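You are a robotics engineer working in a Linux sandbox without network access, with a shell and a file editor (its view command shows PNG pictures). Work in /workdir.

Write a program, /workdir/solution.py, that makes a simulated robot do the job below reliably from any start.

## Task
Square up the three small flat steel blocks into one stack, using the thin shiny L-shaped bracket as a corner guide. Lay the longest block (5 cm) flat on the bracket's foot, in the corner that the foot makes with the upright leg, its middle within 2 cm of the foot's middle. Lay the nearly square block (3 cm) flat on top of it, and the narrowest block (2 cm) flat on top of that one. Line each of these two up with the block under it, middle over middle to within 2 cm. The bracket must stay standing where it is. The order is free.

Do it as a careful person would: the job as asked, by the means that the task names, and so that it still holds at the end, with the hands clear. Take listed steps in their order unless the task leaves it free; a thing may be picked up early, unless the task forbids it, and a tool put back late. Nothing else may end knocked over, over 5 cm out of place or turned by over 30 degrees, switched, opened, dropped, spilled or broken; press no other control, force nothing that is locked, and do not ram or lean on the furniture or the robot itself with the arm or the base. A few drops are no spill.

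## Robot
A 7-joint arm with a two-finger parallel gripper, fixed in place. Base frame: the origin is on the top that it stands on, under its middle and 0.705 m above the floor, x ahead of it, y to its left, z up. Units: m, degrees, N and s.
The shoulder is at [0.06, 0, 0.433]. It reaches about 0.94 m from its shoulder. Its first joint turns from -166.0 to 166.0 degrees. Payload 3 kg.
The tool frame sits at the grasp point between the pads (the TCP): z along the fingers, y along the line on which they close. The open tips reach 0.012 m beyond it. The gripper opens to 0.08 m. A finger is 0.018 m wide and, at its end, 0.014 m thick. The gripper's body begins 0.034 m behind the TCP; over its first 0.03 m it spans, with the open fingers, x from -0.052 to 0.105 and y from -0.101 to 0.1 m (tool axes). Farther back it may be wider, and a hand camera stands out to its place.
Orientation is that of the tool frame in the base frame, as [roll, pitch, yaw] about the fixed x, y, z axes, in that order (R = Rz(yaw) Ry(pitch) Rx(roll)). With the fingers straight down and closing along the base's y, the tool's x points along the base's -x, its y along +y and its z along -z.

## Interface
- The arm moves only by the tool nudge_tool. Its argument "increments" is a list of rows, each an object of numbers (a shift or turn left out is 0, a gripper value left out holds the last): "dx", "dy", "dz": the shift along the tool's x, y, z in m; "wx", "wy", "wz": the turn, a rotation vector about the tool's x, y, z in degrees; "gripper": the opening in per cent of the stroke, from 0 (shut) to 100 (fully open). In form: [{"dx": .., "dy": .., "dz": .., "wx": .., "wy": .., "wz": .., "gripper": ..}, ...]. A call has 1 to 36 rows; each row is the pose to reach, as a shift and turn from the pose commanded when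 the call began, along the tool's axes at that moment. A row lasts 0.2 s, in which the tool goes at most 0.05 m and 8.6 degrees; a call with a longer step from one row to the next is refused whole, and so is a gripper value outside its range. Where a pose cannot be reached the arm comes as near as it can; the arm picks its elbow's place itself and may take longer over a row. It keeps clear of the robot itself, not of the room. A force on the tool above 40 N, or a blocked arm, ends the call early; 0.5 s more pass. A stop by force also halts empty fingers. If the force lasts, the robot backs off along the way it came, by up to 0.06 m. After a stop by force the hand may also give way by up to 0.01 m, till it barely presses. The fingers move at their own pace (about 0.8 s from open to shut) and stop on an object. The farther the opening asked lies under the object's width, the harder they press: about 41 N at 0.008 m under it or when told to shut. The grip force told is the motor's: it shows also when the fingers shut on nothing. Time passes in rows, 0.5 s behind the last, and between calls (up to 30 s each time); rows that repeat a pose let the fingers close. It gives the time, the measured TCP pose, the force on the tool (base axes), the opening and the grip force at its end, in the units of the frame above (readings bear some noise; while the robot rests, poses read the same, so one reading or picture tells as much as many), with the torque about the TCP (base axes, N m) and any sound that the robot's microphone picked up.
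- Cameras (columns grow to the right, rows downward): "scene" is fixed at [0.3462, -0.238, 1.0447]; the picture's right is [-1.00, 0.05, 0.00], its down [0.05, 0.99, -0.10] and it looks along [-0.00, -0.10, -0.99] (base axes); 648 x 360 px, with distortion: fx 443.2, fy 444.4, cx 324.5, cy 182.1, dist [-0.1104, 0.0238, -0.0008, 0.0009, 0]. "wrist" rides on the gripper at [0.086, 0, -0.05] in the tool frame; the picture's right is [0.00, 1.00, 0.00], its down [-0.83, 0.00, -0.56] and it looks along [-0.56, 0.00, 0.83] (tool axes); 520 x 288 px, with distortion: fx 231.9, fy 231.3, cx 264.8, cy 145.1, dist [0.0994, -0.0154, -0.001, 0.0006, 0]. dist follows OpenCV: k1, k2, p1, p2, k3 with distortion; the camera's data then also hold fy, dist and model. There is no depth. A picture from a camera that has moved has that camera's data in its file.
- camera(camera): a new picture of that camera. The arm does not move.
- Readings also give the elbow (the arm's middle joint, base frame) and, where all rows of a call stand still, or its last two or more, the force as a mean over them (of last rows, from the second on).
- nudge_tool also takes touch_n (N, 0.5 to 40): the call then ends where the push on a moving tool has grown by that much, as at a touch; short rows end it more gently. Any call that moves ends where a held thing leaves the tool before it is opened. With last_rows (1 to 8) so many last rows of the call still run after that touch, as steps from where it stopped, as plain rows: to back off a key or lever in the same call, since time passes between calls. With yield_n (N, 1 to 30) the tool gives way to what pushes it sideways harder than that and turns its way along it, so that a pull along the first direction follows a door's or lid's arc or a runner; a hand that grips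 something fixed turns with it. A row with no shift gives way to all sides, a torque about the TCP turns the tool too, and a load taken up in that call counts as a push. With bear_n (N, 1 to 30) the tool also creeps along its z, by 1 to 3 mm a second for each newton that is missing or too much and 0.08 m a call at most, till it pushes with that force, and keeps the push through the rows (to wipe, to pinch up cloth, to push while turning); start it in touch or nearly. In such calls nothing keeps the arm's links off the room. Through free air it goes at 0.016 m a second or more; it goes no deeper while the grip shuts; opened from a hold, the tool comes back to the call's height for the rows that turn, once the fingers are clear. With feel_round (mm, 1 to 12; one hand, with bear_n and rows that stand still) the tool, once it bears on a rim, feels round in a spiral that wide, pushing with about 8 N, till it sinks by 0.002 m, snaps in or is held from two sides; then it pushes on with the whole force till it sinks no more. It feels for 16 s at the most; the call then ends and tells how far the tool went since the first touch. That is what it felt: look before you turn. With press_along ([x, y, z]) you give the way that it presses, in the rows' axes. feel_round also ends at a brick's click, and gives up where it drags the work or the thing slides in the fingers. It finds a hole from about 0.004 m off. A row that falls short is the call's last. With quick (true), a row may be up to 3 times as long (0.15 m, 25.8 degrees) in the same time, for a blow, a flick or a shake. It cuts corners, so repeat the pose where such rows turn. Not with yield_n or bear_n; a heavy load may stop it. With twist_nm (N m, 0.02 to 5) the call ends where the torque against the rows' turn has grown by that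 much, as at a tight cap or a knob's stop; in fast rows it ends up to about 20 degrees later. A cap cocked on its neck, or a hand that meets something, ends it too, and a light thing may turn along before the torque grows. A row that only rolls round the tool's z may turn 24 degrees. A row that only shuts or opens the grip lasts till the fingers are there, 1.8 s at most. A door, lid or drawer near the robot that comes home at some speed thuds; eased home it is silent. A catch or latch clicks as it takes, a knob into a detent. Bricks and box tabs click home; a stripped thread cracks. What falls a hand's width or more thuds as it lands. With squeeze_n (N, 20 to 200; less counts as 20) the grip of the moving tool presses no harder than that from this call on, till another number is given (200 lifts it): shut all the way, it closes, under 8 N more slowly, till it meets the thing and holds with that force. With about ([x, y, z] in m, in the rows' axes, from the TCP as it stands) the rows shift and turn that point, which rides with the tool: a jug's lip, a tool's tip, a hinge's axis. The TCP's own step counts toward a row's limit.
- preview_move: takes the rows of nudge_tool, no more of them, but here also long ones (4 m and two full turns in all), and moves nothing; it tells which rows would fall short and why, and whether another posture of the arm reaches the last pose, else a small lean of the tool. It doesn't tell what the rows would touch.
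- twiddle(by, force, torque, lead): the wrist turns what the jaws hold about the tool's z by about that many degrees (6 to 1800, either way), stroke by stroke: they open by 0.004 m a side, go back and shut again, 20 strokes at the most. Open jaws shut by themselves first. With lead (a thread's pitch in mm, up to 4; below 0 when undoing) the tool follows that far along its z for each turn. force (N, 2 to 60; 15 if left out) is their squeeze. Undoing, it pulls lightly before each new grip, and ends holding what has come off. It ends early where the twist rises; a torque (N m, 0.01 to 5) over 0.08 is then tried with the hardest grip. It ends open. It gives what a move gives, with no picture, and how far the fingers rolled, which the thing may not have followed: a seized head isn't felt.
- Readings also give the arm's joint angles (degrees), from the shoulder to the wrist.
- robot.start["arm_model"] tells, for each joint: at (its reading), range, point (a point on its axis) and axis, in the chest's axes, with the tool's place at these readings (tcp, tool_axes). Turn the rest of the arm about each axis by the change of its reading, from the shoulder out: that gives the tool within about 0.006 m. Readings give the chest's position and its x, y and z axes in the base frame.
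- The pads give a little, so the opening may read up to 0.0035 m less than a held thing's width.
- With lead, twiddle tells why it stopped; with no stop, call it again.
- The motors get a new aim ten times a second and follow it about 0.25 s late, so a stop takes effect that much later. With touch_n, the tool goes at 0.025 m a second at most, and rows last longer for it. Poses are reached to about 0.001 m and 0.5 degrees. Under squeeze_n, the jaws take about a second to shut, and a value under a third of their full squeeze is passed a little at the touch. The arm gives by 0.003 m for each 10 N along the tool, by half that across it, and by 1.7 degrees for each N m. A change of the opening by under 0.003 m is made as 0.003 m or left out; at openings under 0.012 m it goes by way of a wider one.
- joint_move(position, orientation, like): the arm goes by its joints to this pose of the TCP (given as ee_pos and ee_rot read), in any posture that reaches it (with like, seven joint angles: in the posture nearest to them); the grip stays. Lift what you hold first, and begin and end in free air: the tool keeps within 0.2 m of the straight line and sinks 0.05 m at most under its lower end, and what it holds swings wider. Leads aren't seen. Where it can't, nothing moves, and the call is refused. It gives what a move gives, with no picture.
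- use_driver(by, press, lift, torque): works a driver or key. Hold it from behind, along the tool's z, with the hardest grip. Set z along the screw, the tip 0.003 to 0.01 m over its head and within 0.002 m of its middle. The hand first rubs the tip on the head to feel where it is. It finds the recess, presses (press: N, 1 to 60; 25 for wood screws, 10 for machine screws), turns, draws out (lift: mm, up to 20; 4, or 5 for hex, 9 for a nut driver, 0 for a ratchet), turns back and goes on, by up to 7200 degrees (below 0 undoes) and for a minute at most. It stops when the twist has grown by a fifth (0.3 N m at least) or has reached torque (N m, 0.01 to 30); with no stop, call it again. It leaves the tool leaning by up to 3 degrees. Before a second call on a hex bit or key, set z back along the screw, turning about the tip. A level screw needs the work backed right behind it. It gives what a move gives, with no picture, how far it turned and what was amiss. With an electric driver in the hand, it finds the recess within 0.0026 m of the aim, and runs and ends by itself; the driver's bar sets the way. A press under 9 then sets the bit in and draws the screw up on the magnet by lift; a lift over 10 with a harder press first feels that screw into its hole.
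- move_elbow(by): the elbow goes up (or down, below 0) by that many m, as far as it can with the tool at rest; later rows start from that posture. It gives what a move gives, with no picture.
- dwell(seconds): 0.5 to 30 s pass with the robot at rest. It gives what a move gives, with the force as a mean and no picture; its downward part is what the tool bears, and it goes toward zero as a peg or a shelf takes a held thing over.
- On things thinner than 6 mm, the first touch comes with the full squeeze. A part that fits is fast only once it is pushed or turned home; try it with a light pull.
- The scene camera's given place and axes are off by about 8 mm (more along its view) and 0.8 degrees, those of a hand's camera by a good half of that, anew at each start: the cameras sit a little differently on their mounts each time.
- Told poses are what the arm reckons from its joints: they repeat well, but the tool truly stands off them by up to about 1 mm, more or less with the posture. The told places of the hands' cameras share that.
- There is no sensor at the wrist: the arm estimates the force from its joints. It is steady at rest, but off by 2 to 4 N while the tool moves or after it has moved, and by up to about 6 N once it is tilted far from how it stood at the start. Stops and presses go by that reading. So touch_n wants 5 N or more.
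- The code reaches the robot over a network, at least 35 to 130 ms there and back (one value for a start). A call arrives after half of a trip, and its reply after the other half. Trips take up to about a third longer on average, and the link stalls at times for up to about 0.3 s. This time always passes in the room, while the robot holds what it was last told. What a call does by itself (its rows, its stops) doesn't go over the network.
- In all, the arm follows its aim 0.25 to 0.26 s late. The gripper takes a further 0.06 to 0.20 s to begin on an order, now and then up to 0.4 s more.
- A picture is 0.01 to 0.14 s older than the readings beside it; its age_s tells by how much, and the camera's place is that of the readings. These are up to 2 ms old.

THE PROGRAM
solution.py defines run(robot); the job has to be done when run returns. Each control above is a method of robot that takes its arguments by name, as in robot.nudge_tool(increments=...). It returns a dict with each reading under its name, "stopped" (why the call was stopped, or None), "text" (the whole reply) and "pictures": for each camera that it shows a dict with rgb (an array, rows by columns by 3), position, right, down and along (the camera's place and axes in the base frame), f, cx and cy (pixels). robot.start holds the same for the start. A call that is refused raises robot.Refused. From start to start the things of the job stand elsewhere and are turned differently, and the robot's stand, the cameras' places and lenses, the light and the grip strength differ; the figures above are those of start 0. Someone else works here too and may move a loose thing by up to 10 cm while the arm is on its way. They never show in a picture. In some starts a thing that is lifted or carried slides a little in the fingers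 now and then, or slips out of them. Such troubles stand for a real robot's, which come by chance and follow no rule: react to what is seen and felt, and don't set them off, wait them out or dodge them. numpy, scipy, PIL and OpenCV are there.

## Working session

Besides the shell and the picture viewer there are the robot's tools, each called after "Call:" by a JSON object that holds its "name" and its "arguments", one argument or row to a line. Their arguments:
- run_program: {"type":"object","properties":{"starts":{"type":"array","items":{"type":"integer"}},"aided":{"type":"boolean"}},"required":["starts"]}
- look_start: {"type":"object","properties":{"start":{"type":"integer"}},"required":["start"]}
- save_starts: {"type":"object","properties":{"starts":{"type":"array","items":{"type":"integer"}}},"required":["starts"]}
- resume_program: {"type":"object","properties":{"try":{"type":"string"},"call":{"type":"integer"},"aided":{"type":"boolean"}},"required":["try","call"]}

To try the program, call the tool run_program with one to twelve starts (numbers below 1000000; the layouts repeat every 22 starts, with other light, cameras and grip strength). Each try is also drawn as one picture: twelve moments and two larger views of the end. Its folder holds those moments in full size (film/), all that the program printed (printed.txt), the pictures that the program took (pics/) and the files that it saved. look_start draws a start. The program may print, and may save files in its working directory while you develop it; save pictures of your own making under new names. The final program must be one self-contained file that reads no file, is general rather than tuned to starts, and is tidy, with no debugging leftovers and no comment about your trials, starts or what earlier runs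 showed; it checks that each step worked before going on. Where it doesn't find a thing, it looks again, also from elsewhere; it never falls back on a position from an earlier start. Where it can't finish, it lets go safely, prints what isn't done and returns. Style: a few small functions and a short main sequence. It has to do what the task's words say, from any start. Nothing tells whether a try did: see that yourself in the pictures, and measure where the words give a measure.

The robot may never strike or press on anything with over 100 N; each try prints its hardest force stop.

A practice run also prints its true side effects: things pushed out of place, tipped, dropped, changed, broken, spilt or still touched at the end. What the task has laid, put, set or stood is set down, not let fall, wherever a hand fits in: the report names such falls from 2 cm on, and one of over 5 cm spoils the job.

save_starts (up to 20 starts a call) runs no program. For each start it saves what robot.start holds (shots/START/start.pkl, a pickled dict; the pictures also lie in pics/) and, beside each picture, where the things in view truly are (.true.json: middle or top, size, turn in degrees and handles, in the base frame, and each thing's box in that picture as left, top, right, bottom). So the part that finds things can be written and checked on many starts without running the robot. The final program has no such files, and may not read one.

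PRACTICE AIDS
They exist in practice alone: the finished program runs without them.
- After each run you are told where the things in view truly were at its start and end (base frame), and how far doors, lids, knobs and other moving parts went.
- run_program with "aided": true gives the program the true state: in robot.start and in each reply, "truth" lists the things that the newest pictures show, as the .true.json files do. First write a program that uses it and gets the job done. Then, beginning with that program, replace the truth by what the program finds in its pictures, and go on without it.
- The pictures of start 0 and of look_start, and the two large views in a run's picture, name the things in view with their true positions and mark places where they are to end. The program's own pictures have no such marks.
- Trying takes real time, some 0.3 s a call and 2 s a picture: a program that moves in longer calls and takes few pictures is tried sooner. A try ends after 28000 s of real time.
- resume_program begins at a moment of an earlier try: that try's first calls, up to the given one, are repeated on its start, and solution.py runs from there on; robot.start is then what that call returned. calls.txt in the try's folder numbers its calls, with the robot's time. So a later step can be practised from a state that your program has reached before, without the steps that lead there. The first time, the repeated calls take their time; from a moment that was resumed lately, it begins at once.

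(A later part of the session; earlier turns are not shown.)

```bash
cd /workdir; ls; ls dev runs; wc -l dev/p*.py; cat dev/p1_motion.py
```

```text
dev
mont.py
pics
runs
shots
show.py
solution.py
start0
dev:
build.sh
debug_tail.py
kin.py
lib.py
mont.py
mounts.pkl
old
p1_motion.py
p2_vision.py
p3_job.py
rows.pkl
t1.py
t10.py
t11.py
t12.py
t13.py
t14.py
t15.py
t16.py
t17.py
t18.py
t19.py
t2.py
t20.py
t21.py
t22.py
t23.py
t24.py
t3.py
t4.py
t5.py
t6.py
t7.py
t8.py
t9.py
v1.py
v2.py

runs:
003_start3
004_start4
005_start12
006_start11
006_start34
007_start0
007_start1
007_start10
007_start13
007_start14
007_start2
007_start3
007_start5
007_start6
007_start7
007_start8
007_start9
008_start0
009_start0
009_start9
010_start23
010_start24
010_start25
010_start26
010_start27
010_start28
010_start29
010_start30
011_start30
012_start30
013_start23
013_start30
014_start30
014_start31
014_start32
014_start33
014_start35
014_start36
014_start37
014_start38
014_start39
014_start40
014_start41
014_start42
  213 dev/p1_motion.py
  231 dev/p2_vision.py
  406 dev/p3_job.py
  850 total
"""Stacks three steel blocks in the corner of an angle bracket. Units: m, degrees, N."""
import contextlib
import copy
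import itertools
from collections import namedtuple

import cv2
import numpy as np
from scipy import ndimage
from scipy.spatial.transform import Rotation

SHEET, WIDTH, THICK = 0.0025, 0.035, 0.009  # the bracket's sheet; the blocks' width and thickness
HOVER, HIGH, CLEAR = 0.125, 0.19, 0.25  # tool heights: for carrying, for wide looks, above all that stands about


# ---------------------------------------------------------------- geometry

def frame(position, axes=np.eye(3)):
    pose = np.zeros(np.shape(position)[:-1] + (4, 4))
    pose[..., :3, :3], pose[..., :3, 3], pose[..., 3, 3] = axes, position, 1
    return pose


def screw(motion):
    """Poses from shifts and rotation vectors."""
    axes = Rotation.from_rotvec(motion[..., 3:].reshape(-1, 3)).as_matrix()
    return frame(motion[..., :3], axes.reshape(motion.shape[:-1] + (3, 3)))


def shift(x=0.0, y=0.0, z=0.0):
    return frame([x, y, z])


def turn(axis, degrees):
    return frame([0, 0, 0], Rotation.from_euler(axis, degrees, degrees=True).as_matrix())


def tool_pose(position, heading, lean):
    """Fingers down, camera side toward heading; a positive lean raises the camera."""
    return frame(position) @ turn("z", heading) @ turn("x", 180) @ turn("y", lean)


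def heading_of(pose):
    return np.degrees(np.arctan2(pose[..., 0, 1], -pose[..., 1, 1]))


def yaw_of(pose):
    return np.degrees(np.arctan2(pose[..., 1, 0], pose[..., 0, 0]))


def apart(a, b):
    return np.linalg.norm((a - b)[..., :2, 3], axis=-1)


def at_height(pose, z):
    pose = pose.copy()
    pose[..., 2, 3] = z
    return pose


def apply(pose, points):
    return points @ np.swapaxes(pose[..., :3, :3], -1, -2) + pose[..., None, :3, 3]


def gap_to(boxes, points):
    """For each set of points, the least distance to the boxes."""
    return np.min([np.linalg.norm(points - np.clip(points, *box), axis=-1).min(-1) for box in boxes], 0)


def wrap(degrees, period=360):
    return (degrees + period / 2) % period - period / 2


def read_pose(reply):
    return frame(reply["ee_pos"], Rotation.from_euler("xyz", reply["ee_rot"], degrees=True).as_matrix())


# ---------------------------------------------------------------- arm

class Setback(Exception):
    """A step did not go as planned."""


class Chain:
    """Kinematics of the arm, for many postures at once."""

    def __init__(self, start):
        model = start["arm_model"]
        self.at = np.radians(model["at"])
        self.low, self.high = np.radians(model["range"]).T + [[0.04], [-0.04]]
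        self.point = np.array(model["point"]) + start["chest position"]
        self.axis = np.array(model["axis"]) / np.linalg.norm(model["axis"], axis=1)[:, None]
        self.home = frame(np.add(model["tcp"], start["chest position"]), read_pose(start)[:3, :3])

    def forward(self, joints):
        """Tool poses, and the axis and a point of each joint."""
        pose, axes, points = np.tile(np.eye(4), (len(joints), 1, 1)), [], []
        for angle, axis, point in zip((joints - self.at).T, self.axis, self.point):
            axes.append(pose[:, :3, :3] @ axis)
            points.append(pose[:, :3, :3] @ point + pose[:, :3, 3])
            pose[:, :3, :3] = pose[:, :3, :3] @ Rotation.from_rotvec(angle[:, None] * axis).as_matrix()
            pose[:, :3, 3] = points[-1] - pose[:, :3, :3] @ point
        return pose @ self.home, np.stack(axes, 1), np.stack(points, 1)

    def azimuth(self, poses):
        return np.degrees(np.arctan2(poses[..., 1, 3] - self.point[0, 1], poses[..., 0, 3] - self.point[0, 0]))

    def solve(self, poses, joints, weight=0.15, tidy=40):
        """Postures near the given ones that come closest to the poses, and the error that is left."""
        for step in range(tidy + 20):
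            now, axes, points = self.forward(joints)
            twist = Rotation.from_matrix(poses[:, :3, :3] @ now[:, :3, :3].transpose(0, 2, 1)).as_rotvec()
            error = np.c_[poses[:, :3, 3] - now[:, :3, 3], weight * twist]
            jacobian = np.concatenate([np.cross(axes, now[:, None, :3, 3] - points), weight * axes], 2)
            room = np.clip(np.minimum(joints - self.low, self.high - joints) / 0.2, 0.02, 1)
            weighted, jacobian = jacobian * room[..., None], jacobian.transpose(0, 2, 1)
            inverse = weighted @ np.linalg.inv(jacobian @ weighted + 5e-5 * np.eye(6))
            pull = 0.3 * (np.clip(joints, self.low + 0.2, self.high - 0.2) - joints)
            pull = (pull - joints * [0, 0, 0.15, 0, 0.08, 0, 0])[..., None] * (step < tidy)
            move = (pull + inverse @ (error[..., None] - jacobian @ pull))[..., 0]
            joints = np.clip(joints + move / np.maximum(1, np.abs(move).max(1) / 0.25)[:, None], self.low, self.high)
        return joints, np.linalg.norm(error, axis=1)

    def postures(self, poses):
        """Elbow-up postures for the poses, and whether each one is reached."""
        joints = np.tile([0.0, 35, 0, 115, 0, 30, 0], (len(poses), 1))
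        joints[:, 0] = self.azimuth(poses)
        joints[:, 6] = wrap(joints[:, 0] - heading_of(poses) + 225) - 45
        joints, error = self.solve(poses, np.clip(np.radians(joints), self.low + 0.1, self.high - 0.1))
        return joints, (error < 5e-4) & (np.abs(joints[:, 2]) < 1)

    def path(self, first, last):
        """Postures from first to last that keep the tool on a straight line and its closing line level."""
        seeds = np.linspace(first, last, 41)
        loose = self.forward(seeds)[0]
        headings, leans = np.unwrap(heading_of(loose), period=360), np.degrees(np.arcsin(loose[:, 2, 0]))
        line = [np.linspace(values[0], values[-1], 41) for values in (loose[:, :3, 3], headings, leans)]
        joints, _ = self.solve(np.array([tool_pose(*stop) for stop in zip(*line)]), seeds, 0.01, 0)
        stops = [0]
        for end in range(2, 41):
            shortcut = self.forward(np.linspace(joints[stops[-1]], joints[end], end - stops[-1] + 1))[0]
            stray = shortcut[:, :3, 3] - line[0][stops[-1]:end + 1]
            if stray[:, 2].min() < -0.006 or np.abs(stray).max() > 0.02:
                stops.append(end - 1)
        return joints[stops[1:]]


class Arm:
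    """Moves the arm, keeps its commanded pose and raises a Setback when a move is cut short."""

    def __init__(self, robot):
        self.robot, self.chain = robot, Chain(robot.start)
        self.reply, self.pose = robot.start, read_pose(robot.start)
        self.aim, self.failed = self.pose, []

    def fail(self, reason):
        """A Setback that also counts against the pose last aimed at."""
        self.failed.append(self.aim)
        return Setback(reason)

    def reluctance(self, poses):
        """A cost for poses that are like those which did not work out."""
        return sum((apart(poses, pose) < 0.03) * (2 * (poses[:, :3, 0] @ pose[:3, 0] > 0.97)
                                                  + (np.abs(poses[:, :3, 1] @ pose[:3, 1]) > 0.99))
                   for pose in self.failed)

    def call(self, control, goal, **arguments):
        try:
            self.reply = control(**arguments)
        except self.robot.Refused as refusal:
            raise self.fail(f"a move was refused: {refusal}") from None
        self.pose = read_pose(self.reply)
        if self.reply["stopped"]:
            raise Setback(self.reply["stopped"])
        if np.linalg.norm((self.pose - goal)[:3, 3]) > 0.004:
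            raise self.fail("the arm fell short")
        self.pose = goal

    def glide(self, goal, speed=0.1, **options):
        """A straight move."""
        self.aim, change = goal, np.linalg.inv(self.pose) @ goal
        change = np.r_[change[:3, 3], Rotation.from_matrix(change[:3, :3]).as_rotvec(degrees=True)]
        count = int(min(35, 1 + max(np.linalg.norm(change[:3]) / (0.2 * speed), np.linalg.norm(change[3:]) / 5)))
        rows = [dict(zip(("dx", "dy", "dz", "wx", "wy", "wz"), (change * min(1, row / count)).tolist()))
                for row in range(1, count + 2)]
        self.call(self.robot.nudge_tool, goal, increments=rows, **options)

    def grip(self, opening):
        self.call(self.robot.nudge_tool, self.pose, increments=[{"gripper": min(100, opening / 0.0008)}])

    def lower(self, goal, speed, force):
        """A straight move that ends at a touch; tells whether it did."""
        try:
            self.glide(goal, speed, touch_n=force)
        except Setback:
            if "force" not in (self.reply["stopped"] or ""):
                raise
            return True
        return False

    def rise(self, height=HOVER):
        if self.pose[2, 3] < height - 0.005:
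            self.glide(at_height(self.pose, height))

    def travel(self, goal):
        """Goes over the things, in short joint moves, to a pose in free air."""
        self.rise()
        self.aim, posture = goal, self.chain.postures(goal[None])[0][0]
        between = self.chain.path(np.radians(self.reply["joint angles"]), posture)
        for like in [*between, posture]:
            stop = goal if like is posture else self.chain.forward(like[None])[0][0]
            self.call(self.robot.joint_move, stop, position=stop[:3, 3].tolist(), like=np.degrees(like).tolist(),
                      orientation=Rotation.from_matrix(stop[:3, :3]).as_euler("xyz", degrees=True).tolist())
```

```bash
cd /workdir; cat dev/p2_vision.py
```

```text
# ---------------------------------------------------------------- vision

class Shape:
    """A solid made of boxes (lowest and highest corner), with points along its edges."""

    def __init__(self, name, *boxes):
        self.name, self.boxes = name, np.array(boxes)
        self.corners = [np.array(list(itertools.product(*box.T))) for box in self.boxes]
        self.edges = np.array([(a, b) for box in self.corners for a, b in itertools.combinations(box, 2)
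                               if np.count_nonzero(b - a) == 1 and np.linalg.norm(b - a) > 0.005])
        rows = []
        for a, b in self.edges:
            length = np.linalg.norm(b - a)
            rows += [(a + (b - a) * at / length, (b - a) / length)
                     for at in np.linspace(0.003, length - 0.003, int(length / 0.003))]
        self.points, self.tangents = np.array(rows).transpose(1, 0, 2)

    def crossing(self, eye, points, margin):
        """How far along the rays from the eye to the points they enter the solid; inf where they miss it."""
        first = np.inf
        for low, high in self.boxes:
            with np.errstate(divide="ignore", invalid="ignore"):
                a, b = (low - margin - eye) / (points - eye), (high + margin - eye) / (points - eye)
            enter, leave = np.minimum(a, b).max(-1), np.maximum(a, b).min(-1)
            first = np.minimum(first, np.where(enter < leave, enter, np.inf))
        return first


BRACKET = Shape("bracket", [[-0.03, -0.02, 0], [0.03, 0.02, SHEET]], [[-0.03, -0.02, 0], [SHEET - 0.03, 0.02, 0.06]])
BLOCKS = [Shape(f"{length * 100:.0f} cm block", [[-length / 2, -WIDTH / 2, 0], [length / 2, WIDTH / 2, THICK]])
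          for length in (0.05, 0.03, 0.02)]
TOPS = {block: Shape("top face", block.boxes[0] + [[0, 0, THICK - 0.0006], [0, 0, 0]]) for block in BLOCKS}
SEATS = [shift(SHEET - 0.005, 0, SHEET + level * THICK) for level in range(3)]  # in the bracket's frame
STACKS = [Shape("stack", *BRACKET.boxes, *(block.boxes[0] + seat[:3, 3] for block, seat in zip(BLOCKS[:count], SEATS)))
          for count in range(4)]
FLAT = np.array([0.01, 0.01, 0, 0, 0, 0.3])  # how far a fit may shift and turn (radians) a thing that lies flat
FREE = np.array([0.01, 0.01, 0.01, 0.2, 0.2, 0.3])
Sighting = namedtuple("Sighting", "shape pose trust shown")


class View:
    """A picture, its camera and its sharp edges. Pixels are complex numbers: column + 1j * row."""

    def __init__(self, picture, mount=np.eye(4)):
        self.rgb, self.lens = picture["rgb"], np.array(picture["dist"], float)
        self.matrix = np.array([[picture["f"], 0, picture["cx"]], [0, picture["fy"], picture["cy"]], [0, 0, 1]])
        axes = np.array([picture[axis] for axis in ("right", "down", "along")]).T
        self.pose = frame(picture["position"], Rotation.from_matrix(axes).as_matrix()) @ mount
        self.tone = cv2.GaussianBlur(np.log(self.rgb.astype(np.float32) + 30), (0, 0), 0.7)
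        fields = [((cv2.Scharr(tone, -1, 1, 0) + 1j * cv2.Scharr(tone, -1, 0, 1)) ** 2).mean(2) / 32 ** 2
                  for tone in (self.tone, self.tone - cv2.GaussianBlur(self.tone, (0, 0), 3))]
        self.strength = np.sqrt(np.minimum(*np.abs(fields)))
        self.doubled = np.exp(1j * np.angle(fields[1])).astype(np.complex64)
        self.floor = 0.004 + 2 * np.median(self.strength)
        self.known = np.pad(np.ones(np.subtract(self.strength.shape, 6), bool), 3)
        self.bare = self.bare_surface()
        gray = np.uint8(113 * (self.tone.mean(2) - np.log(30)))
        lines = cv2.createLineSegmentDetector(0, 1.0, 0.6, 1.0).detect(gray)[0]
        self.lines = np.reshape([] if lines is None else lines, (-1, 2, 2)) @ [1, 1j]

    def bare_surface(self):
        """The wide, plain and light parts of the picture: table and floor."""
        smooth = cv2.GaussianBlur(self.rgb, (0, 0), 1.5) + 5.0
        light, red = smooth.sum(2) / np.percentile(smooth.sum(2), 75), np.log(smooth[..., 0] / smooth[..., 1])
        plain = (light > 0.4) & (red < np.median(red[light > 0.8]) + 0.2)
        labels, _ = ndimage.label(plain & ~ndimage.binary_dilation(self.strength > 1.5 * self.floor, np.ones((3, 3))))
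        wide = np.uint8((np.bincount(labels.ravel()) > 1500)[labels] & (labels > 0))
        return cv2.morphologyEx(wide, cv2.MORPH_CLOSE, cv2.getStructuringElement(cv2.MORPH_ELLIPSE, (9, 9)))

    def project(self, points):
        """Pixels of points given in the camera's frame."""
        flat = (points[..., 0] + 1j * points[..., 1]) / np.maximum(points[..., 2], 0.01)
        square = np.minimum(np.abs(flat) ** 2, 2.5)
        k1, k2, p1, p2 = self.lens[:4]
        flat = flat * (1 + k1 * square + k2 * square ** 2) + 2 * square * (p2 + 1j * p1) + flat ** 2 * (p2 - 1j * p1)
        (fx, _, cx), (_, fy, cy) = self.matrix[:2]
        return fx * flat.real + cx + 1j * (fy * flat.imag + cy)

    def ground(self, pixels, z):
        """Where the rays through the pixels come down to a height."""
        flat = cv2.undistortPoints(np.c_[pixels.real, pixels.imag][:, None], self.matrix, self.lens)[:, 0]
        rays = np.c_[flat, np.ones(len(flat))] @ self.pose[:3, :3].T
        return self.pose[:3, 3] + rays * ((z - self.pose[2, 3]) / np.minimum(rays[:, 2], -0.01))[:, None]

    @staticmethod
    def read(image, pixels, order=0):
        return ndimage.map_coordinates(image, [pixels.imag, pixels.real], order=order)

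    def silhouette(self, pose, parts, grow=0):
        """The mask of convex parts, each given by its corners."""
        mask = np.zeros(self.known.shape, np.uint8)
        for pixels in self.project(apply(np.linalg.inv(self.pose) @ pose, np.array(parts))):
            cv2.fillConvexPoly(mask, cv2.convexHull(np.int32(np.c_[pixels.real, pixels.imag].round())), 1)
        return cv2.dilate(mask, np.ones((2 * grow + 1, 2 * grow + 1))) > 0

    def without(self, pose, parts, grow=2):
        """The view with what the parts cover left out."""
        view = copy.copy(self)
        view.known = self.known & ~self.silhouette(pose, parts, grow)
        return view

    def outline(self, shape, poses, step=1):
        """Pixels and normals of a shape's edge points at poses in the camera's frame, and what each point counts."""
        points, tangents = shape.points[::step], shape.tangents[::step]
        pixels = self.project(apply(poses, points))
        along = self.project(apply(poses, points + 1e-4 * tangents)) - pixels
        depth = shape.crossing(np.linalg.inv(poses)[:, None, :3, 3], points, -2e-4)
        length = np.abs(along) / np.abs(along).max(1, keepdims=True)
        return pixels, 1j * np.exp(1j * np.angle(along)), length * np.select([depth > 9, depth > 1], [1, 0.3])

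    def nearest_edges(self, pixels, normals, reach):
        """The offset along each normal of the best edge of that direction, and its merit from 0 to 1."""
        offsets = np.arange(-reach - 0.5, reach + 0.6, 0.5)
        spots = pixels[..., None] + normals[..., None] * offsets
        profile = self.read(self.strength, spots, 1)
        before, peak, after = profile[..., :-2], profile[..., 1:-1], profile[..., 2:]
        agree = (self.read(self.doubled, spots[..., 1:-1]) * normals[..., None].conj() ** 2).real
        merit = (peak >= np.maximum(before, after)) * np.clip(4 * agree - 2.4, 0, 1)
        merit = merit * np.clip(peak / self.floor - 0.7, 0, 1)
        best = (merit * peak ** 0.3 * np.exp(-(offsets[1:-1] / reach) ** 2)).argmax(-1)[..., None]
        exact = offsets[1:-1] + 0.25 * (after - before) / np.maximum(2 * peak - before - after, 1e-6)
        return np.take_along_axis(exact, best, -1)[..., 0], np.take_along_axis(merit, best, -1)[..., 0]

    def guesses(self, shape, rest=np.eye(4)):
        """Poses, level with the resting one, that lay an edge of the shape on a line of the picture, the best first."""
        lines = self.lines[(np.abs(self.lines @ [1, -1]) > 6) & self.read(self.known, self.lines.mean(1))]
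        found, folds, edges = [np.zeros((1, 3))], 2 if shape in BLOCKS else 1, apply(rest, shape.edges)
        for a, b in edges[np.isclose(edges[:, 0, 2], edges[:, 1, 2]) & (len(lines) > 0)]:
            p, q = (self.ground(lines.ravel(), a[2]) @ [1, 1j, 0]).reshape(-1, 2).T
            a, b = a @ [1, 1j, 0], b @ [1, 1j, 0]
            fits = (np.abs(q - p) > 0.25 * abs(b - a)) & (np.abs(q - p) < abs(b - a) + 0.008)
            for p, q in ((p[fits], q[fits]), (q[fits], p[fits])):
                spin = np.exp(1j * np.angle((q - p) / (b - a)))
                for part in (0, 0.5, 1):
                    centre = p + part * (q - p) - spin * (a + part * (b - a))
                    found.append(np.c_[centre.real, centre.imag, np.angle(spin ** folds) / folds])
        found = np.concatenate(found)
        found = found[np.unique(np.round(found / [0.002, 0.002, 0.05]), axis=0, return_index=True)[1]]
        poses = screw(found @ np.eye(6)[[0, 1, 5]]) @ rest
        pixels, normals, weights = self.outline(shape, np.linalg.inv(self.pose) @ poses, 2)
        field = ndimage.gaussian_filter(self.doubled * np.clip(self.strength / self.floor - 0.7, 0, 1), 1.2)
        agree = np.clip(2 * (self.read(field * self.known, pixels) * normals.conj() ** 2).real, -0.5, 1)
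        return poses[np.argsort(-(agree * weights).sum(1) / weights.sum(1))]


def fit(shape, views, poses, spread, mount_spread=np.zeros(6), reaches=(5, 4, 3, 2, 2)):
    """Moves each pose, and the camera on its mount, within the spreads till the outline lies on the edges."""
    spread = np.r_[spread, mount_spread]
    probes = np.r_[np.zeros((1, 12)), 0.01 * np.diag(spread)[spread > 0]]
    state, unit = np.zeros((len(poses), len(probes) - 1)), np.eye(len(probes) - 1)
    for reach in reaches:
        motion = 100 * state @ probes[1:] + probes[:, None]
        matrix, vector = unit, -state
        for view in views:
            seen = np.linalg.inv(view.pose @ screw(motion[..., 6:])) @ poses @ screw(motion[..., :6])
            pixels, normals, weights = view.outline(shape, seen[0])
            offsets, merit = view.nearest_edges(pixels, normals, reach)
            slopes = 100 * ((view.project(apply(seen[1:], shape.points)) - pixels) * normals.conj()).real
            weights = 0.2 * weights * merit * view.read(view.known, pixels) / (1 + (2 * offsets / reach) ** 2)
            matrix = matrix + np.einsum("inp,jnp->nij", slopes * weights, slopes)
            vector = vector + np.einsum("inp,np->ni", slopes * weights, offsets)
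        state = state + np.linalg.solve(matrix, vector[..., None])[..., 0]
    motion = 100 * state @ probes[1:]
    return poses @ screw(motion[:, :6]), screw(motion[:, 6:])


def rate(shape, views, poses, mounts=np.eye(4)):
    """The share of the outline that lies on edges, the share of it that is in view, and the length of that."""
    found = shown = whole = 0
    for view in views:
        pixels, normals, weights = view.outline(shape, np.linalg.inv(view.pose @ mounts) @ poses)
        visible, merit = weights * view.read(view.known, pixels), view.nearest_edges(pixels, normals, 1.5)[1]
        found, shown, whole = found + (merit * visible).sum(1), shown + visible.sum(1), whole + weights.sum(1)
    return found / (len(views) + shown), shown / whole, shown


def refit(shape, views, pose, reach, spread=FLAT, mount_spread=np.zeros(6), **options):
    """The best founded pose within reach of the given one, its support, and the camera's shift on its mount."""
    steps = [np.arange(-far, far + 1e-6, 0.004) for far in reach]
    starts = pose @ np.array([shift(x, y) for x, y in itertools.product(*steps)])
    poses, mounts = fit(shape, views, starts, spread, mount_spread, **options)
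    support = rate(shape, views, poses, mounts)[0]
    best = np.argmax(support - 10 * apart(poses, pose))
    return poses[best], support[best], mounts[best]


def distinct(poses, count):
    kept = []
    for pose in poses[:20 * count]:
        if len(kept) < count and all(apart(pose, other) > 0.005 or pose[:2, 0] @ other[:2, 0] < 0.98 for other in kept):
            kept.append(pose)
    return np.reshape(kept, (-1, 4, 4))


def sightings(view, shapes, slack=0.0, count=25):
    """The things that a picture shows on the table; where outlines overlap, the best founded one counts."""
    rivals = []
    for shape in shapes:
        poses, _ = fit(shape, [view], distinct(view.guesses(shape), count), FLAT + [0, 0, slack, 0, 0, 0])
        for pose, support, shown, length in zip(poses, *rate(shape, [view], poses)):
            if support > 0.55 and shown > 0.5:
                ring = view.silhouette(pose, shape.corners, 12) & ~view.silhouette(pose, shape.corners, 5)
                bare = (view.bare * view.known)[ring].sum() / (1 + view.known[ring].sum())
                trust = support - 0.3 * (1 - bare) - (bare < 0.5)
                rivals.append(((support - 0.5) * length * bare, Sighting(shape, pose, trust, shown)))
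    found, taken = [], np.zeros(view.known.shape, bool)
    for _, rival in sorted(rivals, key=lambda rival: -rival[0]):
        mask = view.silhouette(rival.pose, rival.shape.corners)
        if rival.trust > 0.4 and taken[mask].mean() < 0.4:
            found.append(rival._replace(pose=at_height(rival.pose, 0)))
            taken |= mask
    return found


def locate(block, views, spot, solids):
    """The best founded pose of a block near a spot, however it lies beside or on the solids, and its support."""
    heights = {0, 0.005, *(round(apply(pose, shape.corners[-1])[:, 2].max(), 3) for shape, pose in solids.items())}
    rests = [shift(z=height) for height in heights if height < 0.04]
    rests += [shift(0, THICK / 2, WIDTH / 2) @ turn("x", 90), shift(-THICK / 2, 0, block.boxes[0, 1, 0]) @ turn("y", 90)]
    starts = [view.guesses(block, rest) for view in views for rest in rests]
    starts = np.concatenate([distinct(poses[apart(poses, shift(*spot)) < 0.09], 5) for poses in starts])
    poses, _ = fit(block, views, np.r_[starts, [shift(*spot)]], FREE, reaches=(7, 5, 4, 3, 2, 2))
    support, shown, _ = rate(block, views, poses)
    core = apply(poses, 0.5 * (block.points + [0, 0, THICK / 2]))
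    for shape, pose in solids.items():
        support[gap_to(shape.boxes, apply(np.linalg.inv(pose), core)) == 0] = 0
    support[(core[..., 2].min(1) < 0) | (shown < 0.4)] = 0
    pose = poses[support.argmax()]
    return pose if pose[2, 2] > 0 else pose @ shift(z=THICK) @ turn("x", 180), support.max()
```

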